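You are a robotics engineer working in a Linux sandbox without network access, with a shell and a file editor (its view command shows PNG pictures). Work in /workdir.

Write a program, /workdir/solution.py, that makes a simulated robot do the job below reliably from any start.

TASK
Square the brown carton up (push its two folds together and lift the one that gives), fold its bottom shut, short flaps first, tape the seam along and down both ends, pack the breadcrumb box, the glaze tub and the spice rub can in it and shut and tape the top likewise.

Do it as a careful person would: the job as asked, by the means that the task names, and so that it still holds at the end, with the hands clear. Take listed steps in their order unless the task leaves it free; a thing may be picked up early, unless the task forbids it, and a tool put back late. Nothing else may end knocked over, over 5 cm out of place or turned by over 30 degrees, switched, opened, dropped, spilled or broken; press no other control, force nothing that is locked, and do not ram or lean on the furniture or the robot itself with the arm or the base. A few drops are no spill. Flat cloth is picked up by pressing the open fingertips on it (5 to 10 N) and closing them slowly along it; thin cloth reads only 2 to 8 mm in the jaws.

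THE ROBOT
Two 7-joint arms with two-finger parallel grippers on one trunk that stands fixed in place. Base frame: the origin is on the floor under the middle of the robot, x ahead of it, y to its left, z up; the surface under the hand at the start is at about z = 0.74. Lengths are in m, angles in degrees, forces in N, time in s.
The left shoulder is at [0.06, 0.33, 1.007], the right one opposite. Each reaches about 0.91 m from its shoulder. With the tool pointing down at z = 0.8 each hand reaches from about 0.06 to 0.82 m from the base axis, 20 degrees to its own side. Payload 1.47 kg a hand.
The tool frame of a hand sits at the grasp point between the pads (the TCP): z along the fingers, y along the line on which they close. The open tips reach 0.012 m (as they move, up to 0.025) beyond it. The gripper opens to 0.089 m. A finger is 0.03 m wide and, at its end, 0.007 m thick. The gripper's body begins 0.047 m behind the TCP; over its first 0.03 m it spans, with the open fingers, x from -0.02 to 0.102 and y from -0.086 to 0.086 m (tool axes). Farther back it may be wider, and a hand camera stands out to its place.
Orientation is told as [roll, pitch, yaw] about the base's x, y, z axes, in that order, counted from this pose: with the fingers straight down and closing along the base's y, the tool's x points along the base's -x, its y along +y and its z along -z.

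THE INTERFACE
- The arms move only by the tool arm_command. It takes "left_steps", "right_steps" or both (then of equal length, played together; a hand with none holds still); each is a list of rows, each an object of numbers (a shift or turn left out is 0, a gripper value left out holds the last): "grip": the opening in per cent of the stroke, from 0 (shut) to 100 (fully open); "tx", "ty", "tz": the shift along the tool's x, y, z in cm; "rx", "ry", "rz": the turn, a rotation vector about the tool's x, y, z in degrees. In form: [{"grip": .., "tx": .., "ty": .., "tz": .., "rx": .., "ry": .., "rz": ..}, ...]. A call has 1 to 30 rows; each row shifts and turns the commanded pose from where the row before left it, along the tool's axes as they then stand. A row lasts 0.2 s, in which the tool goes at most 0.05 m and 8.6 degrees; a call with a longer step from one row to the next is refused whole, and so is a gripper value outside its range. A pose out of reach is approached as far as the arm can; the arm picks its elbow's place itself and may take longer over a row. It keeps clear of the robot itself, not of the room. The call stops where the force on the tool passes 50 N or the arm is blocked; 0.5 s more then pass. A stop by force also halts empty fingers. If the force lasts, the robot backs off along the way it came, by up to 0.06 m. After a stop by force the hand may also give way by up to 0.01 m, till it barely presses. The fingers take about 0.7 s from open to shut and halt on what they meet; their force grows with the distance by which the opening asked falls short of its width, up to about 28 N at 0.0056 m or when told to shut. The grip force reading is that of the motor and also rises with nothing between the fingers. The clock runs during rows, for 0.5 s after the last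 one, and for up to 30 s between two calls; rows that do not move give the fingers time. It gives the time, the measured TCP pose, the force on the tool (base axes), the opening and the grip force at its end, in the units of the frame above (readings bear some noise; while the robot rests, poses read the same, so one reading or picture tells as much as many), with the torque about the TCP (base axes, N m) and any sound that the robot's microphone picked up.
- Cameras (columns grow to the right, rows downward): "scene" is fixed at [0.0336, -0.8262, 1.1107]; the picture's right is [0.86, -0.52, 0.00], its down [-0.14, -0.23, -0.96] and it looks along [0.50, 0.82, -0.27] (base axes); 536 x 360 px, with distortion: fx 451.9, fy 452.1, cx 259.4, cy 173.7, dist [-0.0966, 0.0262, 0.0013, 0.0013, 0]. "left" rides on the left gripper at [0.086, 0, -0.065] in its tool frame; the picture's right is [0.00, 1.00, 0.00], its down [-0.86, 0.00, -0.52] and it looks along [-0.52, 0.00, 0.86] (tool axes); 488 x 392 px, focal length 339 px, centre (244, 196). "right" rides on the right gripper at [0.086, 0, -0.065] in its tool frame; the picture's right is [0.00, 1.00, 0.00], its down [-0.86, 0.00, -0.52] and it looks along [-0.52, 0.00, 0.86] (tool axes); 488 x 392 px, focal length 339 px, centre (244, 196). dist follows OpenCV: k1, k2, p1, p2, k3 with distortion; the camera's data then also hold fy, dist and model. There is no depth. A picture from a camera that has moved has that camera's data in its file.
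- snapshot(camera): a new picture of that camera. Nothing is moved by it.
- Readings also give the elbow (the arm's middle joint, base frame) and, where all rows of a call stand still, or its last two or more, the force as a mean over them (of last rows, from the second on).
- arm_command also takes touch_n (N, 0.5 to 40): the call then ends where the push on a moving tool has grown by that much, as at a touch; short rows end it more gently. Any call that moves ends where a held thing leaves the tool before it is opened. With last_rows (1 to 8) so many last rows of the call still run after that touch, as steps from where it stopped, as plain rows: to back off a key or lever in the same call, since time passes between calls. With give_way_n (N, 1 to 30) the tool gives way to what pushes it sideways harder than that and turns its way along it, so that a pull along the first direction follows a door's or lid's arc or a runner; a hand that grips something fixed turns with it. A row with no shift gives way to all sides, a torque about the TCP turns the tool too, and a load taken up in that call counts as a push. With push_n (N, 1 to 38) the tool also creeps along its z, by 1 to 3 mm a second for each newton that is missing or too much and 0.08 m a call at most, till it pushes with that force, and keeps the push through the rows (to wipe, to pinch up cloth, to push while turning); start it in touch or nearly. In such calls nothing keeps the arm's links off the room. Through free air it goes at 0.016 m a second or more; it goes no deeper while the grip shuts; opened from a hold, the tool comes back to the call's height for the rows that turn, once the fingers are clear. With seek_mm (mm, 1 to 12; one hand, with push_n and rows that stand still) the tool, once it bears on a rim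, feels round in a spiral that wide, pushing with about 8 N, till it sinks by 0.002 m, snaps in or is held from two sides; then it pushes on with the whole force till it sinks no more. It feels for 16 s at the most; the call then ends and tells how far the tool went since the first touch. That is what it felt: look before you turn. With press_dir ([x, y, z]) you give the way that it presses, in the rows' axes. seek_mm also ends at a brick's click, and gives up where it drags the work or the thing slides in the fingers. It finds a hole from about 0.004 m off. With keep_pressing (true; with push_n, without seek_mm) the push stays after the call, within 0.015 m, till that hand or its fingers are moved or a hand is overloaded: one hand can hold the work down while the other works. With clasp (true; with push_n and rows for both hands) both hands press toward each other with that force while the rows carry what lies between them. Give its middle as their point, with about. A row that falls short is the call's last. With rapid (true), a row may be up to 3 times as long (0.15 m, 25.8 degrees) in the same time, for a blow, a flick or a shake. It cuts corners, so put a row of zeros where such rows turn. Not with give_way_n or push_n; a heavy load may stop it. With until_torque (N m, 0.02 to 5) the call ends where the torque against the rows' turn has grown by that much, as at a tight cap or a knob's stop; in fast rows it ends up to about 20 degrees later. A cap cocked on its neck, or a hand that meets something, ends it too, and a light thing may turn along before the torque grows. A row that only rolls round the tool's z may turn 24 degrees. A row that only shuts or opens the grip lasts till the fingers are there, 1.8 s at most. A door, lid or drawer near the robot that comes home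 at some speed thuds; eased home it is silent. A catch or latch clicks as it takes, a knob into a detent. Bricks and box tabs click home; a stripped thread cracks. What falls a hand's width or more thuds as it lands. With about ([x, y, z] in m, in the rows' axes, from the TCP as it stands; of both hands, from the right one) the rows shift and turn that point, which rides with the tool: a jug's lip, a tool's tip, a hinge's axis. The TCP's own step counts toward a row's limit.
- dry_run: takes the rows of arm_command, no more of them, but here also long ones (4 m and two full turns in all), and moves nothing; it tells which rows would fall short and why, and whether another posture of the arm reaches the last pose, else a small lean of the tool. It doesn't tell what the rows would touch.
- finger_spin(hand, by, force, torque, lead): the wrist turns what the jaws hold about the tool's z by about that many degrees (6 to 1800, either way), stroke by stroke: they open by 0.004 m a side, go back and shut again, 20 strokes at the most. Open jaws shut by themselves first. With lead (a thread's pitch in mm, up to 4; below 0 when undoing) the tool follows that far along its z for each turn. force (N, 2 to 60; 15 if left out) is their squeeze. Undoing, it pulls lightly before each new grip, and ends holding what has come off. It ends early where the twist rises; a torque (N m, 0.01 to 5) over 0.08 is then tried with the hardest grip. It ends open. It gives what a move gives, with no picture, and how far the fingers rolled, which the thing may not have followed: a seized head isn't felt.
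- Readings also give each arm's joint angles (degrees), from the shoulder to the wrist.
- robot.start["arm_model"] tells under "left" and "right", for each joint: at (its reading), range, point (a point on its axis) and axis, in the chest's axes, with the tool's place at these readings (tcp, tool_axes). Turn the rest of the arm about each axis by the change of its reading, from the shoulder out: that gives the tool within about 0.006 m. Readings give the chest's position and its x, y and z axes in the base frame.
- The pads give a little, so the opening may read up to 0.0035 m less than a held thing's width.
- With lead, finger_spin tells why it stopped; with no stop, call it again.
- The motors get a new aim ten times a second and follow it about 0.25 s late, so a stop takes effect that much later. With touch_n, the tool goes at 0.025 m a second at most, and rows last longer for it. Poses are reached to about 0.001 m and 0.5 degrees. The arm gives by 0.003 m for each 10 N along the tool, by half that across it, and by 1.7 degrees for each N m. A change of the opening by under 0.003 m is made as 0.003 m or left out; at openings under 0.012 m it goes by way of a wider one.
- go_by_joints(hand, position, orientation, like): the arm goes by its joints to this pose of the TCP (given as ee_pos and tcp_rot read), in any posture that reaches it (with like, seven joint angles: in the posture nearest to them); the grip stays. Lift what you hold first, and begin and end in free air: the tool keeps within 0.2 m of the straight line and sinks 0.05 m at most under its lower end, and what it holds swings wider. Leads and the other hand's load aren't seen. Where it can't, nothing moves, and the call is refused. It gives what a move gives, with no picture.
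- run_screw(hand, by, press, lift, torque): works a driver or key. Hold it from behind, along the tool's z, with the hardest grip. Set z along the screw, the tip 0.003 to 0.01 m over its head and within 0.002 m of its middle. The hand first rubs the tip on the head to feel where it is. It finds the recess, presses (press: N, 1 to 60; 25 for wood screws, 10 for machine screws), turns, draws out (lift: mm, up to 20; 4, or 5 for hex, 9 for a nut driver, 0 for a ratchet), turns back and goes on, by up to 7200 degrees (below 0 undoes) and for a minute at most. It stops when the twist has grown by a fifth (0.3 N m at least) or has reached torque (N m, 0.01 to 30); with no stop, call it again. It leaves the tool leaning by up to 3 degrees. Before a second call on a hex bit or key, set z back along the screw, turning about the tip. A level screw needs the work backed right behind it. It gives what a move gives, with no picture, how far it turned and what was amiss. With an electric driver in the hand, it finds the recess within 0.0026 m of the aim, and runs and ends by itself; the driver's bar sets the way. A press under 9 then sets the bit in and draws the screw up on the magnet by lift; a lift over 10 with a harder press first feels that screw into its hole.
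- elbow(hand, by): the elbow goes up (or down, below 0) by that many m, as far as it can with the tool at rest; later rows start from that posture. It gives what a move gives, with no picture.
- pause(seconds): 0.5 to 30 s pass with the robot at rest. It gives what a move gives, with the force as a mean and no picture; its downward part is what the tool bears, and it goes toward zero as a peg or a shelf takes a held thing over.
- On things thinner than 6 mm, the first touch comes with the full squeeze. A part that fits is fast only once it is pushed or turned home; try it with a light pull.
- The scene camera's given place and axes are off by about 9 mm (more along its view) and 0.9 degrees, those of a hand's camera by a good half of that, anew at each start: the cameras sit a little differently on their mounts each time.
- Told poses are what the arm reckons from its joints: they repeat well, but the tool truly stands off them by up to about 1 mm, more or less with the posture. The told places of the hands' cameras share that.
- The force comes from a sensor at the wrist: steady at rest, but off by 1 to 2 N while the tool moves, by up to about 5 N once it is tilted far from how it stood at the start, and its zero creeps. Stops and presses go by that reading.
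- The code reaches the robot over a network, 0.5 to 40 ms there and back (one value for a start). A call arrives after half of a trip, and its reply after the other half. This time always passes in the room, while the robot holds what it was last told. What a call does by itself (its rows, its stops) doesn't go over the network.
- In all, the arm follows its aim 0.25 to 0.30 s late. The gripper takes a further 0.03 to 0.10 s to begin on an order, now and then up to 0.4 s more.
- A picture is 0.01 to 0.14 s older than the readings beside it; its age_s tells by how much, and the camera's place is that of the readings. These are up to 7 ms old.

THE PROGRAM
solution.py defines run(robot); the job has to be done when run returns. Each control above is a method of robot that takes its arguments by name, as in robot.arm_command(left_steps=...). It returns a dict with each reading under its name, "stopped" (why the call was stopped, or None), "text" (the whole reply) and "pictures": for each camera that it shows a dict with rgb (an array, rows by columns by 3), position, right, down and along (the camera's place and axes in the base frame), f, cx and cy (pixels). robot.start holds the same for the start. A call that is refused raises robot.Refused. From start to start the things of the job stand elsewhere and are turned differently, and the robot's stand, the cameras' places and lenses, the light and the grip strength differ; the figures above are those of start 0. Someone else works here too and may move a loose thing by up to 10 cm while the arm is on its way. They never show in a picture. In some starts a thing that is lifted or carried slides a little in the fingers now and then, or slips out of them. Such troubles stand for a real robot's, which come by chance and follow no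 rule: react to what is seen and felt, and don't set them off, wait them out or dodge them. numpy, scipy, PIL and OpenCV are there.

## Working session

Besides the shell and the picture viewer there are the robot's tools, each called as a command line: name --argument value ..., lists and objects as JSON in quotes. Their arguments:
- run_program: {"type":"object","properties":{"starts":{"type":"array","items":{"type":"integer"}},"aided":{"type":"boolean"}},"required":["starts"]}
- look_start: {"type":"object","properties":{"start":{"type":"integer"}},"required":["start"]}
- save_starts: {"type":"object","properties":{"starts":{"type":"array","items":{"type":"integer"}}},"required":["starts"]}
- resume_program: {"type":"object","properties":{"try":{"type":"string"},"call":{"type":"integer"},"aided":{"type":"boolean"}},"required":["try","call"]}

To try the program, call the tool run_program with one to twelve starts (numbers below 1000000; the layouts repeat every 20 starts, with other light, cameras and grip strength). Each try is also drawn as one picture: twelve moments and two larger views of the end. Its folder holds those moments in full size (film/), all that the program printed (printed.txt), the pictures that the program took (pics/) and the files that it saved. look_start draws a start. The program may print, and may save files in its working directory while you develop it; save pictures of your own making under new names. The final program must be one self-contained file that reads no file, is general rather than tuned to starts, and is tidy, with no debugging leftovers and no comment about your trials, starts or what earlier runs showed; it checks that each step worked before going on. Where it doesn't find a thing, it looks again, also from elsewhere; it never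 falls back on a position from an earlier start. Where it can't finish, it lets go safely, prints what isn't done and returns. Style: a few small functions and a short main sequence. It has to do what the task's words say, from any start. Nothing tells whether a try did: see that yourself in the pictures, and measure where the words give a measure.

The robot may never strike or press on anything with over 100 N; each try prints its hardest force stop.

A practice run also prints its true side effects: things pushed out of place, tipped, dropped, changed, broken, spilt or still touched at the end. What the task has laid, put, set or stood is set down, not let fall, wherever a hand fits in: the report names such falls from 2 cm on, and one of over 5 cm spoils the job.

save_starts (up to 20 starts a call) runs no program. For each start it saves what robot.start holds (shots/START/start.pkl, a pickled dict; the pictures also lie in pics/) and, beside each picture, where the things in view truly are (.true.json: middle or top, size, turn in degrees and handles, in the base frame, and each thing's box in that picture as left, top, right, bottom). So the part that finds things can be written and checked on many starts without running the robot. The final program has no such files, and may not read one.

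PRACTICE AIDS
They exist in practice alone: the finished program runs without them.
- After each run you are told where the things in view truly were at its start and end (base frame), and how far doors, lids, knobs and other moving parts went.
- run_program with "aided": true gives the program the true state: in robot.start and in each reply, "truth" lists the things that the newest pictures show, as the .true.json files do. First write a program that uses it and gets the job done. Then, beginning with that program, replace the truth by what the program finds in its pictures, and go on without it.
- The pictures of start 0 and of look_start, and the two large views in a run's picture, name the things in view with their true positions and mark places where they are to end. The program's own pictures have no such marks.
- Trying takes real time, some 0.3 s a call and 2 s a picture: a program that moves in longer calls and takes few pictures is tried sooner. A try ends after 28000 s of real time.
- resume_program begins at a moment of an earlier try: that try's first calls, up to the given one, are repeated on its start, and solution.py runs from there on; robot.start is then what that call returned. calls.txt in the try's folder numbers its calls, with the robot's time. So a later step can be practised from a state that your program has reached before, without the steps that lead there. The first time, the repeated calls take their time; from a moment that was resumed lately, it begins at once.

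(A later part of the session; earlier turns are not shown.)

```bash
cd /workdir && cat src/1_base.py src/2_arms.py src/5_scene.py src/8_main.py
```

```text
"""Squares a flat carton, tapes its bottom, packs three goods in it and tapes its top."""
import itertools
from collections import Counter
from contextlib import contextmanager
from typing import NamedTuple

import cv2
import numpy as np
from scipy.optimize import least_squares, minimize
from scipy.spatial.transform import Rotation

X, Y, Z = np.eye(3)
HANDS = ("left", "right")
SIDE = {"left": 1, "right": -1}
TOOL_DOWN = np.diag([-1.0, 1.0, -1.0])
TABLE = 0.74
CRUISE = 1.08           # height at which the hands pass over everything
TIP = 0.0244            # reach of the shut fingertips beyond the TCP
FINGER = 0.015          # half the width of a finger
STROKE = 0.089
ATTEMPTS = 5


class Trouble(Exception):
    """A step did not work out."""


# ---------------------------------------------------------------- geometry

def vec(*values):
    return np.array(values, float)


def unit(v):
    return v / np.linalg.norm(v)


def turn(axis, degrees):
    return Rotation.from_rotvec(unit(axis) * degrees, degrees=True).as_matrix()


def toward(a, b, degrees):
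    """The direction a, swung by an angle toward the direction b across it."""
    return a * np.cos(np.radians(degrees)) + b * np.sin(np.radians(degrees))


def frame(z, x):
    """Tool axes with the fingers along z and the camera on the side of x."""
    z = unit(z)
    x = unit(x - z * (x @ z))
    return np.column_stack([x, np.cross(z, x), z])


def ramp(value, start, end):
    return float(np.clip((value - start) / (end - start), 0, 1))


class Pose(NamedTuple):
    p: np.ndarray
    R: np.ndarray

    def moved(self, shift):
        return Pose(self.p + shift, self.R)

    def at_height(self, z):
        return Pose(vec(*self.p[:2], z), self.R)

    def turn_to(self, other):
        return Rotation.from_matrix(self.R.T @ other.R).as_rotvec(degrees=True)

    def blend(self, other, k):
        part = Rotation.from_rotvec(self.turn_to(other) * k, degrees=True).as_matrix()
        return Pose(self.p + (other.p - self.p) * k, self.R @ part)

    def steps_to(self, other, step, degrees=8):
        return max(1, int(np.ceil(max(np.linalg.norm(other.p - self.p) / step,
                                      np.linalg.norm(self.turn_to(other)) / degrees))))

    def line_to(self, other, count):
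        return [self.blend(other, (i + 1) / count) for i in range(count)]


def backed(pose, distance):
    return pose.moved(-distance * pose.R[:, 2])


def tool_at(point, R, offset):
    """The pose that puts a point given in the tool frame at a place."""
    return Pose(point - R @ offset, R)


# ---------------------------------------------------------------- arms

MOST_STRAIN = 30
POLE = vec(-0.11, 0)        # stands on the robot's stand, behind the arms
PARKED = Pose(vec(0.5, 0.28, 1.25), frame(-Z, -Y))      # the left hand, out of the right one's way


class Arm:
    """Kinematics of one arm, used to pick a posture that suits a whole path."""

    def __init__(self, start, hand):
        model, chest = start["arm_model"][hand], np.array(start["chest position"])
        self.side = SIDE[hand]
        self.zero = np.array(model["at"])
        self.low, self.high = np.array(model["range"]).T
        self.points = np.array(model["point"]) + chest
        self.axes = [unit(np.array(axis)) for axis in model["axis"]]
        self.skews = [np.cross(np.eye(3), axis) for axis in self.axes]
        self.tool = Pose(np.array(model["tcp"]) + chest,
                         Rotation.from_matrix(np.array(model["tool_axes"]).T).as_matrix())
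        self.wall = max(0.48, (self.points[3] + 0.1 * self.axes[3])[1] + 0.05)     # the wall on the left is no nearer

    def forward(self, joints):
        """The tool's pose, and a point on each joint's axis with its direction."""
        R, shift, points, axes = np.eye(3), np.zeros(3), [], []
        for axis, point, skew, angle in zip(self.axes, self.points, self.skews, np.radians(joints - self.zero)):
            points.append(R @ point + shift)
            axes.append(R @ axis)
            part = np.eye(3) + np.sin(angle) * skew + (1 - np.cos(angle)) * skew @ skew
            shift, R = shift + R @ (point - part @ point), R @ part
        return Pose(R @ self.tool.p + shift, R @ self.tool.R), np.array(points), np.array(axes)

    def solve(self, goal, joints, stride=0.07):
        """The joints that the arm would settle in at a pose, or None."""
        for _ in range(30):
            pose, points, axes = self.forward(joints)
            error = np.r_[goal.p - pose.p, 0.3 * pose.R @ np.radians(pose.turn_to(goal))]
            if np.linalg.norm(error) < 3e-4:
                return joints
            J = np.vstack([np.cross(axes, pose.p - points).T, 0.3 * axes.T])
            change = J.T @ np.linalg.solve(J @ J.T + 1e-5 * np.eye(6), error)
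            joints = np.clip(joints + np.degrees(change) * min(1, stride / np.abs(change).max()), self.low, self.high)
        return None

    def strain(self, joints):
        """Grows near joint limits and a straight wrist, and with an elbow that is low, in, out or by the pole."""
        _, points, axes = self.forward(joints)
        housing = points[3] + 0.1 * axes[3]
        forearm = np.vstack([housing, points[5] + self.side * np.outer((0.15, 0.25, 0.34), axes[4])])
        margin = np.minimum(joints - self.low, self.high - joints)
        excess = [*(22 - margin) / 7, (35 - joints[3]) / 10, (joints[3] - 155) / (4 if self.side > 0 else 12), (28 - joints[5]) / 8,
                  (abs(joints[2]) - 55 - abs(joints[1]) / 2) / 18, (1.2 - points[3][2]) / 0.1, (0.27 - self.side * points[3][1]) / 0.06,
                  (housing[1] + 0.085 - self.wall) / 0.009,
                  (0.16 - np.linalg.norm(forearm[:, :2] - POLE, axis=1).min()) / 0.014]
        return float(np.sum(np.maximum(excess, 0) ** 2))

    def path_strain(self, joints, poses, enough):
        worst = 0
        for pose in poses:
            joints = self.solve(pose, joints)
            worst = np.inf if joints is None else max(worst, self.strain(joints))
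            if worst > enough:
                return np.inf
        return worst

    def legs(self, start, end):
        """Postures that lead from one to another while the tool stays near the straight line."""
        a, b, middle = (self.forward(joints)[0].p for joints in (start, end, (start + end) / 2))
        count = int(np.sqrt(np.linalg.norm(middle - (a + b) / 2) / 0.05)) + 1
        legs = []
        for k in np.arange(1, count) / count:
            joints = start + (end - start) * k
            for _ in range(6):
                pose, points, axes = self.forward(joints)
                J = np.cross(axes, pose.p - points).T
                joints = joints + 0.7 * np.degrees(np.linalg.pinv(J) @ (a + (b - a) * k - pose.p))
            legs.append(joints)
        return legs + [end]

    def swing_strain(self, start, end):
        stops = [start] + self.legs(start, end)
        on_way = stops[1:-1] + [(a + b) / 2 for a, b in zip(stops, stops[1:])]
        return max(0, max(map(self.strain, on_way)) - self.strain(start)) / 2 + np.abs(end - start).max() / 400

    def postures(self, path, now):
        """Postures at a path's first pose as (strain, joints), the easiest first."""
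        dx, dy, _ = path[0].p - self.points[0]
        heading = -self.side * np.degrees(np.arctan2(dy, dx))
        seeds = [now] + [vec(heading - swivel, 15, swivel, 120, 0, 60, roll)
                         for swivel in (0, 15, 30, -15, 45, -30, 60, -45, 80, -65, 100) for roll in (0, -110, 110)]
        poses = path[:1]
        for pose in path[1:]:
            if poses[-1].steps_to(pose, 0.02, 6) > 1 or pose is path[-1]:
                poses += poses[-1].line_to(pose, poses[-1].steps_to(pose, 0.05, 12))
        found, least = [], MOST_STRAIN
        for joints in (self.solve(path[0], seed, 0.4) for seed in seeds):
            if joints is not None and all(np.abs(joints - other).max() > 5 for _, other in found):
                strain = self.path_strain(joints, poses, least + 2)
                found.append((strain + self.swing_strain(now, joints) if strain < np.inf else strain, joints))
                least = min(least, found[-1][0])
        return sorted((item for item in found if item[0] < MOST_STRAIN), key=lambda item: item[0])


class Hands:
    """Both hands: keeps the last readings and turns paths of poses into rows."""

    def __init__(self, robot):
        self.robot = robot
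        self.arms = {hand: Arm(robot.start, hand) for hand in HANDS}
        self.reading = robot.start
        self.aim = {hand: self.pose(hand) for hand in HANDS}
        self.clear = dict.fromkeys(HANDS, CRUISE)       # the height from which a hand is free to leave
        self.carrying = {}          # the least opening at which a hand still has its load
        self.holding_down = set()
        self.heard = Counter()

    @property
    def free(self):
        return [hand for hand in HANDS if hand not in self.carrying and hand not in self.holding_down]

    def pose(self, hand):
        R = Rotation.from_euler("xyz", self.reading[hand + "_tcp_rot"], degrees=True).as_matrix()
        return Pose(np.array(self.reading[hand + "_ee_pos"]), R @ TOOL_DOWN)

    def force(self, hand):
        return np.array(self.reading[hand + "_wrist_force"])

    def width(self, hand):
        return self.reading[hand + "_grip_width"]

    def joints(self, hand):
        return np.array(self.reading[hand + "_joint angles"])

    def note(self, reply, aims=()):
        """Takes in a call's reply and checks the loads; gives why the call was stopped."""
        self.reading, stop = reply, reply["stopped"] or ""
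        self.heard.update(reply["text"].partition("heard: ")[2].partition("\n")[0].split(", "))
        self.aim.update({hand: self.pose(hand) for hand in HANDS} if stop else aims)
        for hand, least in list(self.carrying.items()):
            if self.width(hand) < least:
                del self.carrying[hand]
                raise Trouble(f"a thing slipped out of the {hand} hand")
        if stop and "as much as was asked" not in stop and "held thing left" not in stop:
            raise Trouble(f"the arm was stopped: {stop}")
        return stop

    def rows(self, hand, poses, grip):
        rows = []
        for a, b in zip([self.aim[hand]] + poses, poses):
            values = np.r_[100 * a.R.T @ (b.p - a.p), a.turn_to(b)]
            rows.append(dict(zip(("tx", "ty", "tz", "rx", "ry", "rz"), map(float, values))))
            if grip is not None:
                rows[-1]["grip"] = float(grip[hand] if isinstance(grip, dict) else grip)
        return rows

    def sample(self, paths, step):
        """Cuts paths into rows, so that the hands reach their waypoints together."""
        poses = {hand: [self.aim[hand]] for hand in paths}
        for i in range(max(map(len, paths.values()), default=0)):
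            goals = {hand: path[min(i, len(path) - 1)] for hand, path in paths.items()}
            count = max(poses[hand][-1].steps_to(goal, step) for hand, goal in goals.items())
            for hand, goal in goals.items():
                poses[hand] += poses[hand][-1].line_to(goal, count)
        return part(poses, 1)

    def move(self, paths, step=0.045, grip=None, **options):
        """Follows {hand: waypoints}; tells whether an asked-for touch ended the move."""
        todo = self.sample(paths, step)
        while any(todo.values()):
            batch = part(todo, 0, 30)
            steps = {hand + "_steps": self.rows(hand, poses, grip) for hand, poses in batch.items()}
            stop = self.note(self.robot.arm_command(**steps, **options), {hand: batch[hand][-1] for hand in batch})
            if "as much as was asked" in stop:
                return True
            if stop:        # fingers that leave a pressed flap count as losing a thing: go on from there
                gaps = [[self.aim[hand].steps_to(pose, 0.001, 0.5) for pose in batch[hand]] for hand in batch]
                todo = self.sample(part(todo, int(np.argmin(np.sum(gaps, axis=0)))), step * 1.05)
            else:
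                todo = part(todo, 30)
                self.check_arrival(paths)
        return False

    def check_arrival(self, hands):
        for hand in hands:
            if f"{hand} hand out of reach" in self.reading["text"]:
                wanted, self.aim[hand] = self.aim[hand], self.pose(hand)
                if wanted.steps_to(self.aim[hand], 0.015, 5) > 1:
                    raise Trouble(f"the {hand} hand fell short of its aim")

    def wait(self, seconds):
        self.note(self.robot.pause(seconds=seconds))

    def shift(self, hand, by, **options):
        return self.move({hand: [self.aim[hand].moved(by)]}, **options)

    def take(self, hand, least, most):
        """Shuts the fingers and checks that they hold something of the right width."""
        self.shift(hand, 0, grip=0)
        if not least <= self.width(hand) <= most:
            self.release(hand, 0.025)
            raise Trouble(f"the {hand} hand did not get hold")
        self.carrying[hand] = least

    def release(self, hand, by):
        self.carrying.pop(hand, None)
        self.shift(hand, 0, grip=100 * min(1, (self.width(hand) + by) / STROKE))

    def press(self, hand, direction, newtons, reach, free=None, give=0.0004):
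        """Creeps along a direction until the hand pushes that much harder than when free, or its load pries it open."""
        start, free = self.aim[hand].p, self.force(hand) if free is None else free
        pried = self.width(hand) + (0.0006 if hand in self.carrying else STROKE)
        while (missing := newtons - (free - self.force(hand)) @ direction) > 0.5 and self.width(hand) < pried:
            if (self.aim[hand].p - start) @ direction > reach:
                raise Trouble(f"the {hand} hand felt nothing to press on")
            self.shift(hand, direction * np.clip(missing * give, 0.001, 0.002 + 2.5 * give))

    def let_go(self):
        """Sets down what is carried and takes both hands away."""
        for hand in list(self.carrying):
            self.move({hand: [self.aim[hand].at_height(TABLE + 0.03)]}, touch_n=4)
            self.release(hand, 0.012)
        self.holding_down.clear()
        low = [hand for hand in HANDS if self.aim[hand].p[2] < self.clear[hand] - 0.01]
        self.move({hand: [backed(self.aim[hand], 0.03)] for hand in low}, step=0.015)
        self.withdraw()

    def withdraw(self):
        """Takes the free hands straight up and over to their own sides."""
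        self.move({hand: [pose.at_height(max(self.clear[hand], pose.p[2])), aside(hand, pose)]
                   for hand, pose in self.aim.items()
                   if hand in self.free and np.linalg.norm(aside(hand, pose).p - pose.p) > 0.01})

    def swing(self, hand, path):
        """Goes by the joints to a path's first pose, in the posture that suits the whole path."""
        arm = self.arms[hand]
        for _, joints in arm.postures(path, self.joints(hand))[:4]:
            try:
                for leg in arm.legs(self.joints(hand), joints):
                    self.go_by_joints(hand, arm.forward(leg)[0], leg)
                return
            except self.robot.Refused:
                continue
        raise Trouble(f"the {hand} arm has no posture for its next path")

    def go_by_joints(self, hand, pose, joints):
        angles = Rotation.from_matrix(pose.R @ TOOL_DOWN).as_euler("xyz", degrees=True)
        self.reading = self.robot.go_by_joints(hand=hand, position=pose.p.tolist(),
                                               orientation=angles.tolist(), like=joints.tolist())
        if self.note(self.reading, {hand: self.pose(hand)}):
            raise Trouble(f"the {hand} arm was stopped on its way")

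    def effort(self, hand, path):
        postures = self.arms[hand].postures(round_trip(hand, path), self.joints(hand))
        return postures[0][0] if postures else np.inf

    def ready(self, paths, grip=None):
        """Brings hands from above to the first poses of their paths."""
        self.withdraw()
        if "left" in set(self.free) - set(paths):
            if max(pose.p[1] for pose in paths["right"]) > self.aim["left"].p[1] - 0.22:
                self.swing("left", [PARKED])
        for hand, path in paths.items():
            self.swing(hand, round_trip(hand, path))
            self.clear[hand] = max(path[0].p[2], path[-1].p[2])
        self.move(part(paths, 0, 1), grip=grip)


def part(paths, start, stop=None):
    return {hand: path[start:stop] for hand, path in paths.items()}


def aside(hand, pose):
    """A pose at cruising height, with the fingers turned down, that leaves the middle to the other hand."""
    y = np.clip(pose.p[1], 0.03, 0.28) if hand == "left" else min(pose.p[1], -0.33)
    upright = Rotation.align_vectors([-Z], [pose.R[:, 2]])[0].as_matrix()
    return Pose(vec(np.clip(pose.p[0], 0.42, 0.5), y, max(CRUISE, pose.p[2])), upright @ pose.R)


def round_trip(hand, path):
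    leaving = path[-1].at_height(max(path[0].p[2], path[-1].p[2]))
    return [aside(hand, path[0]), *path, leaving, aside(hand, leaving)]

# ---------------------------------------------------------------- what is on the table

OUTLOOKS = {"left": [((0.45, 0.12, 1.25), (0.62, -0.05), -80), ((0.42, 0.16, 1.25), (0.46, 0.14), 0),
                     ((0.45, 0.22, 1.2), (0.58, -0.08), 60)],
            "right": [((0.45, -0.26, 1.25), (0.62, -0.15), 80), ((0.42, -0.3, 1.25), (0.46, -0.28), 0),
                      ((0.45, -0.36, 1.2), (0.58, -0.1), -60)]}
FOOTPRINTS = {GUN.name: [(0.04, 0.01, 0.064), (-0.05, -0.017, 0.02), (-0.12, -0.017, 0.02), (0.13, -0.04, 0.03)],
              BOX.name: [(along, 0, 0.03) for along in (-0.024, 0, 0.024)],
              TUB.name: [(0, 0, 0.027)], CAN.name: [(0, 0, 0.026)]}
LEAFLET_LEAN = 0.58


def leaflet_foot(spots):
    """The line x = a * y + b where the leaning leaflet stands, from the spots seen above the things."""
    x, y, z = spots[spots[:, 2] > TABLE + 0.07].T
    if len(x) < 20:
        return vec(0, 1)
    foot = x - LEAFLET_LEAN * (z - TABLE)
    line = vec(0, np.median(foot))
    for scale in (0.03, 0.005):
        line = least_squares(lambda line: np.polyval(line, y) - foot, line, loss="cauchy", f_scale=scale).x
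    return line


def table_end(view):
    """The y of the first sharp fall in brightness toward the left, where the table meets the wall."""
    ys = np.arange(0.44, 0.68, 0.002)
    light = view.sample(tints(view)[2], [[(x, y, TABLE) for x in np.arange(0.36, 0.6, 0.005)] for y in ys])
    fall = np.median(np.log(light[:-5] / light[5:]), axis=1)
    return ys[np.argmax(fall > 0.6 * max(fall.max(), 0.08)) + 4]


class Scene:
    """Where the things were last seen, and the room that they leave."""

    def __init__(self, hands):
        self.hands = hands
        self.mounts = dict.fromkeys(HANDS, np.zeros(6))
        self.shapes = {shape.name: shape for shape in (FLAT, GUN, *GOODS)}
        self.places = {CARTON: Place(0.45, -0.1, -90), GUN.name: Place(0.5, -0.4, 0)}
        self.places.update({good.name: Place(0.45, 0.2, 0) for good in GOODS})
        self.leaflet = None
        self.gun_home = None        # where the tape gun was taken from, until it is back there
        self.taped = set()          # the ends of the carton that have a whole strip

    def view(self, hand):
        return View(hand, self.hands.robot.snapshot(camera=hand)["pictures"][hand], self.mounts[hand])

    def views_from(self, outlooks):
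        views = []
        for hand in self.hands.free:
            self.hands.withdraw()
            for eye, target, heading in outlooks.get(hand, ()):
                pose = eye_pose(vec(*eye), vec(*target, TABLE), heading)
                if self.hands.arms[hand].postures([pose, aside(hand, pose)], self.hands.joints(hand)):
                    self.hands.swing(hand, [pose, aside(hand, pose)])
                    views.append(self.view(hand))
        return views

    def survey(self):
        pictures, left = self.hands.robot.start["pictures"], self.hands.arms["left"]
        for hand, y in (("right", -0.28), ("left", 0.18)):
            self.hands.swing(hand, [Pose(vec(0.47, y, 1.13), frame(-Z, -Y))])
        views = [self.view("left")] + [View(hand, pictures[hand], self.mounts[hand]) for hand in HANDS]
        views += self.views_from(OUTLOOKS)
        self.mounts, spots = calibrate(views)
        left.wall = max(left.wall, table_end(views[0]))
        self.leaflet = leaflet_foot(spots)
        for shape in (FLAT, GUN, *GOODS):
            if not self.identify(views, [shape]):
                self.find(shape)

    def identify(self, views, shapes):
        """Notes where the views show a thing and which of some shapes it has; tells whether they show it."""
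        name = shapes[0].name
        known, gun_hub = self.places[name], self.places[GUN.name].point(0.04)
        fit, shape, place = best_fit(views, shapes, [known])
        for candidate in shapes if fit < 0.9 else ():
            starts = [start for start in guesses(views, candidate, known.heading)
                      if name != TUB.name or np.linalg.norm(start.point() - gun_hub) > 0.06]
            other = best_fit(views, [candidate], starts)
            if other[0] > fit + 0.01:
                fit, shape, place = other
        if fit > 0.75:
            self.shapes[name], self.places[name] = shape, place
        return fit > 0.75

    def find(self, *shapes):
        """Looks at where a thing was, then all over the table; gives the shape that it has."""
        x, y, _ = self.places[shapes[0].name]
        eyes = {"left": np.clip(y + 0.2, 0, 0.2), "right": np.clip(y - 0.2, -0.4, -0.2)}
        near = {hand: [((max(x - 0.04, 0.3), eyes[hand], 1.26), (x + 0.02, y), 60 * SIDE[hand])] for hand in HANDS}
        for outlooks in (near, OUTLOOKS):
            if self.identify(self.views_from(outlooks), shapes):
                return self.shapes[shapes[0].name]
        raise Trouble(f"the {shapes[0].name} was not found")

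    def still_there(self, name, hands, correct=False):
        """Tells whether some hands see a thing at its place, which a good view may correct a little."""
        known = self.places[name]
        fit, _, place = best_fit([self.view(hand) for hand in hands], [self.shapes[name]], [known])
        if correct and fit > 0.88 and place.distance(known) < 0.012:
            self.places[name] = Place(*np.mean([place, known], axis=0))
        mark = self.shapes[name].solids[0].mean(axis=0)
        return fit > 0.5 and np.linalg.norm(place.point(*mark) - known.point(*mark)) < 0.012

    def approach(self, name, plan, height, grip):
        """Lowers hands by feel to the start of the paths planned for a thing's place, looking before and after."""
        earlier = None
        for _ in range(4):
            known = self.places[name]
            confirmed = earlier is not None and earlier.distance(known) < 0.006
            paths = {hand: [path[0].at_height(height)] + path for hand, path in plan(known).items()}
            self.hands.ready(paths, grip)
            if self.still_there(name, paths, correct=True) or confirmed:
                blocked = self.hands.move(part(plan(self.places[name]), 0, 1), step=0.02, touch_n=5)
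                if not blocked and (self.still_there(name, paths) or confirmed):
                    return self.places[name]
            earlier = known
            self.find(self.shapes[name])
        raise Trouble(f"the hands did not get to the {name}")

    @contextmanager
    def making(self, wanted):
        """Looks after the work inside, however it ends, whether the carton has taken the shape wanted."""
        before = self.shapes[CARTON]
        try:
            yield
        except Trouble as trouble:
            print(f"Broke off: {trouble}.")
            self.hands.let_go()
        if self.find(wanted, before) is not wanted:
            raise Trouble("the carton has not taken its new shape")

    def room(self, point):
        """The distance from a point on the table to the nearest thing other than the carton."""
        gaps = [np.linalg.norm(point - self.places[name].point(along, across)) - radius
                for name, discs in FOOTPRINTS.items() if name in self.places for along, across, radius in discs]
        return min(*gaps, np.polyval(self.leaflet, point[1]) - point[0])

    def roomiest(self, places, wanted):
        """The first of some places at which points (along, across) have the room wanted, else the best."""
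        return max(places, key=lambda place: min(0, *(self.room(place.point(u, v)) - room for u, v, room in wanted)))

    def spots(self, gap, farthest, heading, best_y=-0.112):
        """Places at a distance before the leaflet, which keeps them off the table's edge."""
        ys = sorted(np.arange(best_y + 0.05, -0.225, -0.01), key=lambda y: abs(y - best_y + 0.002))
        spots = [(min(farthest, np.polyval(self.leaflet, y) - gap), y) for y in ys]
        return [Place(x, y, heading(x, y)) for x, y in spots]

    def squaring_spot(self):
        wanted = [(u, v, 0.01) for u in (-0.22, -0.18, -0.14, 0.11) for v in (-0.03, 0.03)]
        wanted += [(u, v, 0.02) for u in (-0.11, 0.11) for v in (-0.12, -0.06, 0.06, 0.12)]
        return self.roomiest(self.spots(0.22, 0.52, lambda x, y: -90), wanted)

    def folding_spot(self):
        """Where the carton has a short flap toward each hand and leaves room to pick up the goods."""
        wanted = [(u, v, room) for u, room in ((-0.11, 0.085), (0.11, 0.02)) for v in (-0.08, 0, 0.08)]
        return self.roomiest(self.spots(0.24, 0.47, lambda x, y: -90), wanted)

    def taping_spot(self, leftmost):
        """Where the tape gun fits behind the carton and its handle passes the right shoulder."""
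        best_y = np.interp(np.polyval(self.leaflet, -0.06), (0.58, 0.66), (leftmost, -0.112))
        places = self.spots(0.21, 0.495, lambda x, y: -167 - 90 * (x - 0.44) + 100 * (y + 0.11), best_y)
        return self.roomiest(places, [(0, 0, 0.165)])


def attempt(scene, name, step, *arguments):
    """Does a step, and again after letting go if it goes wrong; tells whether it worked."""
    for count in range(ATTEMPTS):
        try:
            if count:
                scene.hands.let_go()
            step(scene, *arguments)
            return True
        except (Trouble, scene.hands.robot.Refused) as trouble:
            print(f"Trying to {name}: {trouble}.")
    return False


def run(robot):
    scene = Scene(Hands(robot))
    for done, entry in enumerate(JOB):
        if not attempt(scene, *entry):
            print("Not done:", "; ".join(name for name, *_ in JOB[done:]))
            break
    attempt(scene, "take the hands away", lambda scene: scene.hands.let_go())
```

```bash
cd /workdir && cat src/3_camera.py src/4_vision.py src/6_paths.py
```

```text
# ---------------------------------------------------------------- cameras

CAMERA_PLACE = vec(0.086, 0, -0.065)
CAMERA_AXES = np.column_stack([Y, unit(vec(-0.8566, 0, -0.516)), unit(vec(-0.516, 0, 0.8566))])


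def eye_pose(eye, target, heading):
    """The tool pose whose camera looks from eye at target, the picture's top toward a heading."""
    along, up = unit(target - eye), toward(X, Y, heading)
    down = -unit(up - along * (up @ along))
    return tool_at(eye, np.column_stack([np.cross(down, along), down, along]) @ CAMERA_AXES.T, CAMERA_PLACE)


class View:
    """A hand camera's picture, with the camera's place corrected for its mount."""

    def __init__(self, hand, picture, mount):
        self.hand, self.picture = hand, picture
        self.rgb = np.asarray(picture["rgb"])
        self.f, self.centre = picture["f"], vec(picture["cx"], picture["cy"])
        self.masks = {}
        self.remount(mount)

    def remount(self, mount):
        told = np.array([self.picture[key] for key in ("right", "down", "along")])
        self.position = self.picture["position"] + mount[:3] @ told
        self.axes = Rotation.from_rotvec(mount[3:]).as_matrix().T @ told

    def project(self, points):
        local = (points - self.position) @ self.axes.T
        return self.f * local[..., :2] / np.maximum(local[..., 2:], 0.02) + self.centre - 0.5

    def sample(self, layer, grid):
        """The values of a layer of this picture at a grid of points in the room."""
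        pixels = self.project(np.array(grid)).astype(np.float32)
        return cv2.remap(layer, pixels, None, cv2.INTER_LINEAR, borderMode=cv2.BORDER_REPLICATE)

    def rays(self, pixels):
        flat = (np.asarray(pixels) + 0.5 - self.centre) / self.f
        return np.column_stack([flat, np.ones(len(flat))]) @ self.axes

    def on_level(self, pixels, z):
        rays = self.rays(pixels)
        return self.position + rays * ((z - self.position[2]) / np.minimum(rays[:, 2], -0.05))[:, None]


def match_features(views):
    """Pixels that show the same spot, for every pair of views."""
    sift, matcher = cv2.SIFT_create(contrastThreshold=0.02), cv2.BFMatcher()
    found = []
    for view in views:
        grey = cv2.cvtColor(view.rgb, cv2.COLOR_RGB2GRAY)
        points, marks = sift.detectAndCompute(cv2.normalize(grey, None, 0, 255, cv2.NORM_MINMAX), None)
        if len(points) > 10:
            found.append((view, np.array([point.pt for point in points]) - 0.25, marks))
    pairs = []
    for (a, spots_a, marks_a), (b, spots_b, marks_b) in itertools.combinations(found, 2):
        good = [m for m, n in matcher.knnMatch(marks_a, marks_b, k=2) if m.distance < 0.75 * n.distance]
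        if len(good) > 8 and np.linalg.norm(a.position - b.position) > 0.04:
            pairs.append((a, b, spots_a[[m.queryIdx for m in good]], spots_b[[m.trainIdx for m in good]]))
    return pairs


def triangulate(a, b, pixels_a, pixels_b):
    """Where the rays of two views meet, and by how many pixels they miss each other."""
    u, v, base = a.rays(pixels_a), b.rays(pixels_b), b.position - a.position
    normal = np.cross(u, v)
    size = np.maximum(np.linalg.norm(normal, axis=1), 1e-6)
    s = np.sum(np.cross(base, v) * normal, axis=1) / size ** 2
    t = np.sum(np.cross(base, u) * normal, axis=1) / size ** 2
    miss = a.f * (normal @ base) / size / np.hypot(s, t)
    return (a.position + u * s[:, None] + b.position + v * t[:, None]) / 2, miss


def calibrate(views):
    """Finds how each camera sits on its mount; also gives the spots that the views agree on."""
    spread = np.tile([0.005, 0.005, 0.012, 0.01, 0.01, 0.01], 2)

    def misses(values, pairs):
        for view in views:
            view.remount((values * spread).reshape(2, 6)[HANDS.index(view.hand)])
        return np.concatenate([triangulate(*pair)[1] / 0.3 for pair in pairs] + [values])

    def sound(pair, limit):
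        points, miss = triangulate(*pair)
        keep = (np.abs(miss) < limit) & (points[:, 2] > TABLE - 0.06) & (points[:, 2] < TABLE + 0.3)
        return (*pair[:2], pair[2][keep], pair[3][keep])

    values, pairs = np.zeros(12), match_features(views)
    for limit in (25, 4, 1.2):
        kept = [sound(pair, limit) for pair in pairs]
        values = least_squares(misses, values, args=(kept,), loss="soft_l1").x
        misses(values, kept)
    for hand in HANDS:
        if sum(len(pair[2]) for pair in kept if hand in (pair[0].hand, pair[1].hand)) < 40:
            raise Trouble(f"the {hand} camera saw too little to be calibrated")
    return dict(zip(HANDS, (values * spread).reshape(2, 6))), np.vstack([triangulate(*pair)[0] for pair in kept])


# ---------------------------------------------------------------- shapes and finding them

HALF_LONG, HALF_WIDE = 0.109, 0.0788        # outer faces of the squared carton
LONG_HINGE, SHORT_HINGE = 0.051, 0.047      # the flaps' creases, from the middle of the walls
FLAP, CARD = 0.076, 0.0035
CARTON = "carton"
OPEN, SHUT = (0, 0), (90, 90)               # angles of the short and the long flaps of one end


class Shape(NamedTuple):
    """How a thing looks."""
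    name: str
    colour: str
    period: int         # the turn after which it looks the same
    solids: list        # convex parts that show the colour
    foot: object = None  # of a body under them that may show it or bear a label


class Place(NamedTuple):
    x: float
    y: float
    heading: float

    @property
    def along(self):
        return toward(X, Y, self.heading)

    @property
    def across(self):
        return toward(X, Y, self.heading + 90)

    def point(self, along=0.0, across=0.0, z=0.0):
        return vec(self.x, self.y, z) + along * self.along + across * self.across

    def facing(self, heading):
        """The same place, told from the end that points nearer to a heading."""
        return self._replace(heading=heading + (self.heading - heading + 90) % 180 - 90)

    def distance(self, other):
        """How far a point 0.1 m from the middle moves between two places, at most."""
        return np.hypot(self.x - other.x, self.y - other.y) + 0.1 * np.radians(abs(self.heading - other.heading))


def block(xs, ys, zs):
    return np.array(list(itertools.product(xs, ys, zs)), float)


def disc(x, y, z, radius):
    return np.array([vec(x, y, z) + radius * toward(X, Y, angle) for angle in range(0, 360, 15)])


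def carton_shape(upper, lower, height, stance=np.eye(3)):
    """The squared carton: its flaps' angles at both ends, the height of its middle and how it is tipped."""
    solids = []
    walls = ((X, HALF_LONG, 0.075, SHORT_HINGE), (Y, HALF_WIDE, 0.107, LONG_HINGE))
    for (kind, (axis, half, width, hinge)), side in itertools.product(enumerate(walls), (1, -1)):
        out = side * axis
        along, middle = np.cross(Z, out), out * (half - CARD / 2)
        card = (-CARD / 2, CARD / 2)
        solids.append(middle + block((-width, width), card, (-hinge, hinge)) @ [along, out, Z])
        for end, angle in ((Z, upper[kind]), (-Z, lower[kind])):
            axes = [along, toward(out, end, angle), toward(end, -out, angle)]
            solids.append(middle + end * hinge + block((0.003 - width, width - 0.003), card, (0, FLAP)) @ axes)
    period = 180 if upper == lower or stance[2, 2] > 0.5 else 360
    return Shape(CARTON, "brown", period, [solid @ stance.T + Z * height for solid in solids])


FLAT = Shape(CARTON, "brown", 180, [block((-0.181, 0.181), (-0.05, 0.05), (TABLE, TABLE + 0.008)),
                                      block((-0.178, 0.178), (-0.126, 0.126), (TABLE, TABLE + 0.009))])
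GUN = Shape("tape gun", "red", 360, [disc(0.0363, 0.009, TABLE + 0.059, 0.035),
                                     block((-0.151, -0.027), (-0.028, -0.006), (TABLE + 0.015, TABLE + 0.043))])
BOX = Shape("breadcrumb box", "yellow", 180, [block((-0.0475, 0.0475), (-0.026, 0.026), (TABLE, TABLE + 0.04))])
TUB = Shape("glaze tub", "red", 15, [disc(0, 0, TABLE + 0.043, 0.027)], disc(0, 0, TABLE, 0.021))
CAN = Shape("spice rub can", "green", 15, [disc(0, 0, TABLE + 0.036, 0.026)], disc(0, 0, TABLE, 0.026))
GOODS = (BOX, TUB, CAN)


def tints(view):
    """Red over green and green over blue as logarithms, zero for grey, and the brightness."""
    picture = cv2.GaussianBlur(view.rgb.astype(np.float32), (0, 0), 0.8) + 4
    red, green, blue = np.log(picture).transpose(2, 0, 1)
    a, b, light = red - green, green - blue, picture.mean(axis=2)
    grey = (light > 70) & (light < 245) & (np.abs(a - 0.02) < 0.12) & (np.abs(b - 0.06) < 0.14)
    if grey.mean() < 0.02:
        return a, b, light
    return a - np.median(a[grey]), b - np.median(b[grey]), light


def blobs(mask, least):
    outlines = cv2.findContours(mask.astype(np.uint8), cv2.RETR_EXTERNAL, cv2.CHAIN_APPROX_SIMPLE)[0]
    return [outline for outline in outlines if cv2.contourArea(outline) > least]


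def colour_map(view, colour):
    """1 where a view shows the colour, -1 where it does not and 0 where the fingers or a glare hide it."""
    if colour not in view.masks:
        a, b, light = tints(view)
        if colour == "brown":
            mask = (a + b > 0.22) & (a > 0.04) & (a - b < 0.25) & (b - a < 0.33) & (light > 22)
        else:
            tinted = {"red": (a > 0.3) & (a - b > 0.28), "green": (a < -0.11) & (b > -0.03),
                      "yellow": b - np.maximum(a, 0) > np.interp(light, (150, 220), (0.2, 0.07))}[colour] & (light > 35)
            mask = np.zeros(light.shape, np.uint8)
            for outline in blobs(cv2.morphologyEx(tinted.astype(np.uint8), cv2.MORPH_CLOSE, np.ones((5, 5))), 40):
                solid = cv2.contourArea(outline) > 0.5 * cv2.contourArea(cv2.convexHull(outline))
                cv2.fillPoly(mask, [cv2.convexHull(outline) if solid or colour != "red" else outline], 1)
        _, parts = cv2.connectedComponents(((light < 80) & (mask == 0)).astype(np.uint8))
        fingers = np.isin(parts, parts[-1][parts[-1] > 0])
        fingers[:len(parts) // 2] = False
        hidden = cv2.dilate(fingers.astype(np.uint8), np.ones((5, 5))) | (light > 225) & (mask == 0)
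        view.masks[colour] = cv2.GaussianBlur(np.float32(np.where(hidden, 0, 2.0 * mask - 1)), (0, 0), 1.5)
    return view.masks[colour]


def silhouette(view, shape, place):
    """2 where the shape's colour must show in a view and 1 where it may."""
    canvas = np.zeros(view.rgb.shape[:2], np.uint8)
    axes = np.array([place.along, place.across, Z])
    body = [] if shape.foot is None else [(np.vstack([shape.foot, *shape.solids]), 1)]
    for solid, value in body + [(solid, 2) for solid in shape.solids]:
        corners = view.project(solid @ axes + place.point())
        cv2.fillConvexPoly(canvas, cv2.convexHull(np.int32(corners * 16)), value, shift=4)
    return canvas


def overlap(views, shape, place):
    """Pixels of the right colour less those of a wrong one; a view that misses the thing counts little."""
    total = 0
    for view in views:
        colours, mask = colour_map(view, shape.colour), silhouette(view, shape, place)
        score = float(colours[mask == 2].sum() + np.maximum(colours[mask == 1], 0).sum() / 2)
        total += max(score, score / 8)
    return total


def likeness(views, shape, place):
    """Near 1 where the shape's silhouette is filled with its colour and the rim round it is not."""
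    inside, rim = [], []
    for view in views:
        colours, mask = colour_map(view, shape.colour), silhouette(view, shape, place)
        near, far = (cv2.dilate(mask, np.ones((size, size))) > 0 for size in (5, 15))
        inside.append(colours[mask == 2])
        rim.append(-colours[far > near])
    means = [part.sum() / (np.abs(part).sum() + 100) for part in map(np.concatenate, (inside, rim))]
    return sum(means) / 2


def refine(views, shape, guess):
    scale = vec(0.01, 0.01, 4 * (shape.period > 15))
    result = minimize(lambda d: 3 * d @ d - overlap(views, shape, Place(*(guess + d * scale))), np.zeros(3),
                      method="Nelder-Mead",
                      options=dict(initial_simplex=np.vstack([np.zeros(3), np.eye(3)]), xatol=0.03, fatol=np.inf))
    return Place(*(guess + result.x * scale))


def guesses(views, shape, heading):
    """Places that put the shape on a blob of its colour, turned the way that covers most."""
    anchors = [np.mean(solid, axis=0) for solid in (shape.solids if shape is GUN else [np.vstack(shape.solids)])]
    size = np.prod(np.sort(np.ptp(np.vstack(shape.solids), axis=0))[1:])
    level, spots = anchors[0][2], []
    for view in views:
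        least = 0.08 * size * (view.f / (view.position[2] - level + 0.1)) ** 2
        for outline in blobs(colour_map(view, shape.colour) > 0.5, least):
            moments = cv2.moments(outline)
            spot = view.on_level([vec(moments["m10"], moments["m01"]) / moments["m00"]], level)[0]
            if 0.15 < spot[0] < 0.85 and abs(spot[1]) < 0.65 and all(np.linalg.norm(spot - s) > 0.025 for s in spots):
                spots.append(spot)
    headings = heading + np.arange(-shape.period / 2, shape.period / 2, 15)
    return [max((Place(*(spot - turn(Z, h) @ anchor)[:2], h) for h in headings for anchor in anchors),
                key=lambda place: overlap(views, shape, place)) for spot in spots]


def best_fit(views, shapes, starts):
    """The shape and the place that explain the views best, as (likeness, shape, place)."""
    places = [(shape, refine(views, shape, refine(views, shape, start))) for shape in shapes for start in starts]
    return max([(likeness(views, *fit), *fit) for fit in places], key=lambda fit: fit[0], default=(0, None, None))


def seam_line(view, place, top):
    """The place nearby that lies best on the thin line between the shut flaps, and that line's contrast."""
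    light, alongs = np.log(tints(view)[2]), np.arange(-0.09, 0.1, 0.006)

    def contrast(spot):
        middles = spot.point(z=top) + np.outer(alongs, spot.along)
        left, line, right = view.sample(light, [middles + spot.across * off for off in (-0.003, 0, 0.003)])
        return np.minimum(np.abs(line - left), np.abs(line - right)).clip(0, 0.25).mean()

    spots = [Place(*place.point(0, shift)[:2], place.heading + twist)
             for shift in np.arange(-0.016, 0.016, 0.0005) for twist in np.arange(-7, 7, 0.4)]
    return max((contrast(spot), spot) for spot in spots)[::-1]

# ---------------------------------------------------------------- paths of the hands

LONG_WALL, SHORT_WALL = 0.21, 0.15                  # from crease to crease
ON_FLAPS = TABLE + LONG_HINGE + FLAP - 0.001        # height of the walls' middle, standing on open flaps
ON_BOTTOM = TABLE + LONG_HINGE + CARD / 2           # the same on the shut bottom
GUN_GRIP = vec(-0.036, -0.017, TABLE + 0.029)       # where the handle is held, in the gun's frame
ROLLER = vec(0.177, 0.034, 0)                       # the roller's axis in the frame of the holding tool
ROLLER_RADIUS = 0.012
HUB = vec(0.072, -0.026, -0.03)                     # the middle of the tape roll's face, in the same frame
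PADS = vec(0, 0, 0.01)                              # the gun sags about this point


def pinch_poses(place, angle, slope, gap):
    """Shut fingertips on the two folds, with the walls at an angle and the lower long wall sloping."""
    u, steep = place.along, angle - slope
    down = toward(u, -Z, slope)
    diagonal = LONG_WALL * down + SHORT_WALL * toward(u, Z, steep)
    left = place.point(z=TABLE + 0.005 + LONG_WALL * np.sin(np.radians(slope))) - u * (diagonal @ u) / 2
    out = unit(diagonal) * (gap + 0.001 + 0.001 * ramp(angle, 0, 90))
    tilts = max(min(2 * slope, 30), steep - 48), -np.clip(min(angle - 5, 88 - steep), 0, 15)
    overlaps = 0.0035 + 0.006 * ramp(angle, 35, 75), 0.0035 + 0.004 * ramp(angle, 0, 3)
    return {hand: tool_at(fold, frame(toward(-Z, u, tilt), place.across), vec(0, 0.007 * SIDE[hand], TIP - overlap))
            for hand, fold, tilt, overlap in zip(HANDS, (left - out, left + diagonal + out), tilts, overlaps)}


def squaring_paths(start, end, gap):
    """Opens the flat carton between its folds, bends it past square and lays it on a long wall."""
    def level(angle):
        opposite, beside = SHORT_WALL * toward(Y, X, angle)[:2]
        return (np.degrees(np.arctan2(opposite, LONG_WALL + beside)) - 5) * ramp(angle, 25, 60)

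    states = [(angle, level(angle)) for angle in [1, 3, 5, 7, *range(10, 137, 3), 137]]
    turning = np.array([states[-1], (128, 28), (116, 11), (106, 6), (95, 6)])
    states += [tuple(a + (b - a) * k) for a, b in zip(turning, turning[1:]) for k in np.linspace(0.2, 1, 5)]
    poses, peak = [], 0
    for angle, slope in states:
        peak = max(peak, angle)
        share = vec(ramp(peak, 30, 90), ramp(peak, 50, 130), ramp(peak, 50, 120))
        place = Place(*(start + np.subtract(end, start) * share))
        poses.append(pinch_poses(place, angle, slope, gap - 0.003 * ramp(peak, 30, 10)))
    return by_hand(poses)


def by_hand(poses):
    return {hand: [pose[hand] for pose in poses] for hand in poses[0]}


def tipping(start, end, heights, lift):
    """Poses of the carton's middle while its near end is tipped up and it goes from place to place."""
    motions = []
    for k in np.linspace(0, 1, 16):
        place = Place(*(start + np.subtract(end, start) * vec(k, k, ramp(k, 0.2, 1))))
        z = TABLE + lift + toward(X, Y, 90 * k)[:2] @ (np.array(heights) - TABLE)
        motions.append(Pose(place.point(z=z), turn(Z, place.heading) @ turn(X, -90 * k)))
    return [motions[0].at_height(heights[0])] + motions + [motions[-1].at_height(heights[1])]


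def carried(motions, grasp):
    """The poses of a hand that rides with a body, grasp being its pose at the first motion."""
    first = motions[0]
    offset, R = first.R.T @ (grasp.p - first.p), first.R.T @ grasp.R
    return [Pose(motion.p + motion.R @ offset, motion.R @ R) for motion in motions]


def clasp_grasp(place, hand, half_width, z, pitch):
    """Two fingertips against one of the carton's side walls."""
    inward = place.along * SIDE[hand]
    R = frame(toward(toward(-Z, place.across, pitch), inward, 46), -inward)
    return tool_at(place.point(z=z) - inward * half_width, R, vec(-FINGER, 0, 0.019))


def fold_pose(hinge, inward, angle, radius, lean, face=1):
    """A shut fingertip on a flap's outer (face 1) or inner face (-1), the hand leaning outward."""
    R = frame(toward(-Z, inward, lean), -inward)
    normal = face * toward(-inward, Z, angle)
    tip = hinge + radius * toward(Z, inward, angle) + normal * (0.002 + FINGER * abs(R[:, 0] @ normal))
    return tool_at(tip, R, vec(0, 0, TIP))


def sweep(start, end, step=6):
    return np.linspace(start, end, int(abs(end - start) / step) + 2)


def flap_paths(inward, middle, half, start, stop, lean, face=1):
    """Each hand on one of two facing flaps; inward is the way that the left hand's flap folds."""
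    paths = {}
    for hand in HANDS:
        way = inward * SIDE[hand]
        paths[hand] = [fold_pose(middle - way * (half - CARD / 2), way, angle, 0.052, lean, face)
                       for angle in sweep(start, stop)]
    return paths


def long_flap_paths(place, height, start, stop, lean, face=1):
    return flap_paths(place.across, place.point(z=height + LONG_HINGE), HALF_WIDE, start, stop, lean, face)


def backing_paths(place, height):
    """Each hand's finger comes to rest inside a long wall, by its crease."""
    paths = {}
    for hand in HANDS:
        inward = place.across * SIDE[hand]
        pose = fold_pose(place.point(z=height + LONG_HINGE) - inward * (HALF_WIDE - CARD / 2), inward, 0, -0.003, 0, -1)
        paths[hand] = [pose.moved(inward * 0.01 + Z * 0.017), pose.moved(inward * 0.01), pose]
    return paths


def edge_flap_path(place, height, hand, angles):
    """Folds a long flap by bearing down on its top edge, which keeps the carton from sliding, then on its face."""
    inward, roll = place.across * SIDE[hand], 30 * (hand == "left")
    hinge = place.point(z=height + LONG_HINGE) - inward * (HALF_WIDE - CARD / 2)
    poses = []
    for angle in angles:
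        on_face = fold_pose(hinge, inward, angle, 0.052, 38)
        on_edge = tool_at(hinge + FLAP * toward(Z, inward, angle) - Z * 0.002, on_face.R, vec(0, 0, TIP))
        poses.append(Pose(on_edge.blend(on_face, ramp(angle, 20, 66)).p, on_face.R @ turn(Z, roll)))
    return poses


def seam_pose(place, top):
    """Two fingertips on the shut long flaps, one on each side of the seam near its end."""
    return tool_at(place.point(0.075, z=top), frame(toward(-Z, -place.along, 26), place.along), vec(0, 0, 0.02))


def seam_path(place, top):
    """From the seam up and out of the tape gun's way."""
    pose = seam_pose(place, top)
    return [pose, pose.moved(Z * 0.05), pose.moved(Z * 0.08 - place.across * 0.18)]


def steadying_pose(place, top):
    """Two fingertips on the left long flap, out of the way of the tape gun."""
    R = frame(toward(-Z, place.across, 40), -place.across)
    return tool_at(place.point(-0.02, -0.063, top), R, vec(FINGER, 0, 0.019))


def gun_lift(place):
    """From the grasp, tips the gun up over the foot of its roller: held level it would sag in the fingers."""
    poses, foot = [], ROLLER + vec(0.007, 0.01, GUN_GRIP[2] - TABLE)
    for angle in range(0, 51, 10):
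        R = turn(toward(place.along, place.across, 35), angle) @ frame(-Z, place.along)
        drawn_in = X * max(0, place.x - 0.455) * angle / 50
        poses.append(Pose(place.point(*GUN_GRIP[:2], TABLE - (R @ foot)[2]) - drawn_in, R))
    return poses + [poses[-1].at_height(1)]


def gun_pose(place, along, z, elevation, sag):
    """Holds the gun over the seam with its roller at a spot and the handle raised from the way it goes."""
    R = frame(np.cross(place.along, Z), -toward(place.along, Z, elevation))
    return tool_at(place.point(along, z=z) + R @ (PADS - ROLLER), R @ turn(Y, sag), PADS)


def gun_sag(before, after, tool):
    """How far the gun's nose has sunk in the fingers between two views of the red hub; tool is the first one's."""
    face = HUB - PADS + np.array([np.outer(np.arange(0.022, 0.047, 0.0005), toward(Y, -X, angle))
                                  for angle in range(-10, 125, 5)])

    def redness(view):
        a, b, _ = tints(view)
        return cv2.GaussianBlur(np.clip(a - b, -0.1, 0.3), (0, 0), 2)

    def look(layer, angle):
        return before.sample(layer, tool.p + (face @ turn(Y, angle) + PADS) @ tool.R.T)

    wanted, layer = look(redness(before), 0), redness(after)
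    return min(np.arange(-15, 30, 0.5), key=lambda angle: np.abs(look(layer, angle) - wanted).mean())


def taping_legs(place, top, sag=0):
    """The gun's way as named legs: the roller comes from the right, runs up the far wall, along and down."""
    wall = HALF_LONG + ROLLER_RADIUS
    legs = {"come": [(-wall - 0.014, 0.06, 95), (-wall - 0.014, -0.052, 95)],
            "up": [(-wall, -0.052, 95), (-wall, 0, 95), (-wall, 0.014, 95), (-0.116, 0.022, 95)],
            "half": [(-0.106, 0.012, 95), (-0.03, 0.011, 90)],
            "on": [(-0.03, 0.012, 90), (0.03, 0.01, 75), (0.1, 0.007, 48), (0.113, 0.007, 46), (0.128, 0.008, 45),
                   (0.134, -0.012, 45)],
            "down": [(wall, -0.012, 45), (wall, -0.054, 45), (wall, -0.054, 53)],
            "leave": [(wall + 0.03, -0.054, 56), (wall + 0.04, 0.07, 58)]}
    poses = {name: [gun_pose(place, along, top + z, elevation, sag) for along, z, elevation in leg]
             for name, leg in legs.items()}
    beside = gun_pose(place, -0.08, max(top + 0.06, 0.93), 80, sag).moved(place.across * 0.2)
    poses["come"].insert(0, beside)
    poses["leave"].append(beside)
    return poses


def packing_path(good, place, heading, goal):
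    """From a good's top over the flaps into the carton; the hand is tilted so that it fits in there.

    The headings are those of the hand's camera."""
    poses, start = [], place._replace(heading=heading)
    tips = good.solids[0][:, 2].max() - (0.008 if good is CAN else 0.012)
    for k in np.linspace(0, 1, 8):
        spot = Place(*(start + np.subtract(goal, start) * k))
        R = frame(toward(-Z, spot.along, 14 if good is BOX else -12), spot.along)
        poses.append(tool_at(spot.point(z=tips), R, vec(0, 0, 0.02)))
    high = [pose.moved(Z * 0.2) for pose in poses]
    return [poses[0], *high, poses[-1].moved(-Z * 0.005), high[-1]]
```

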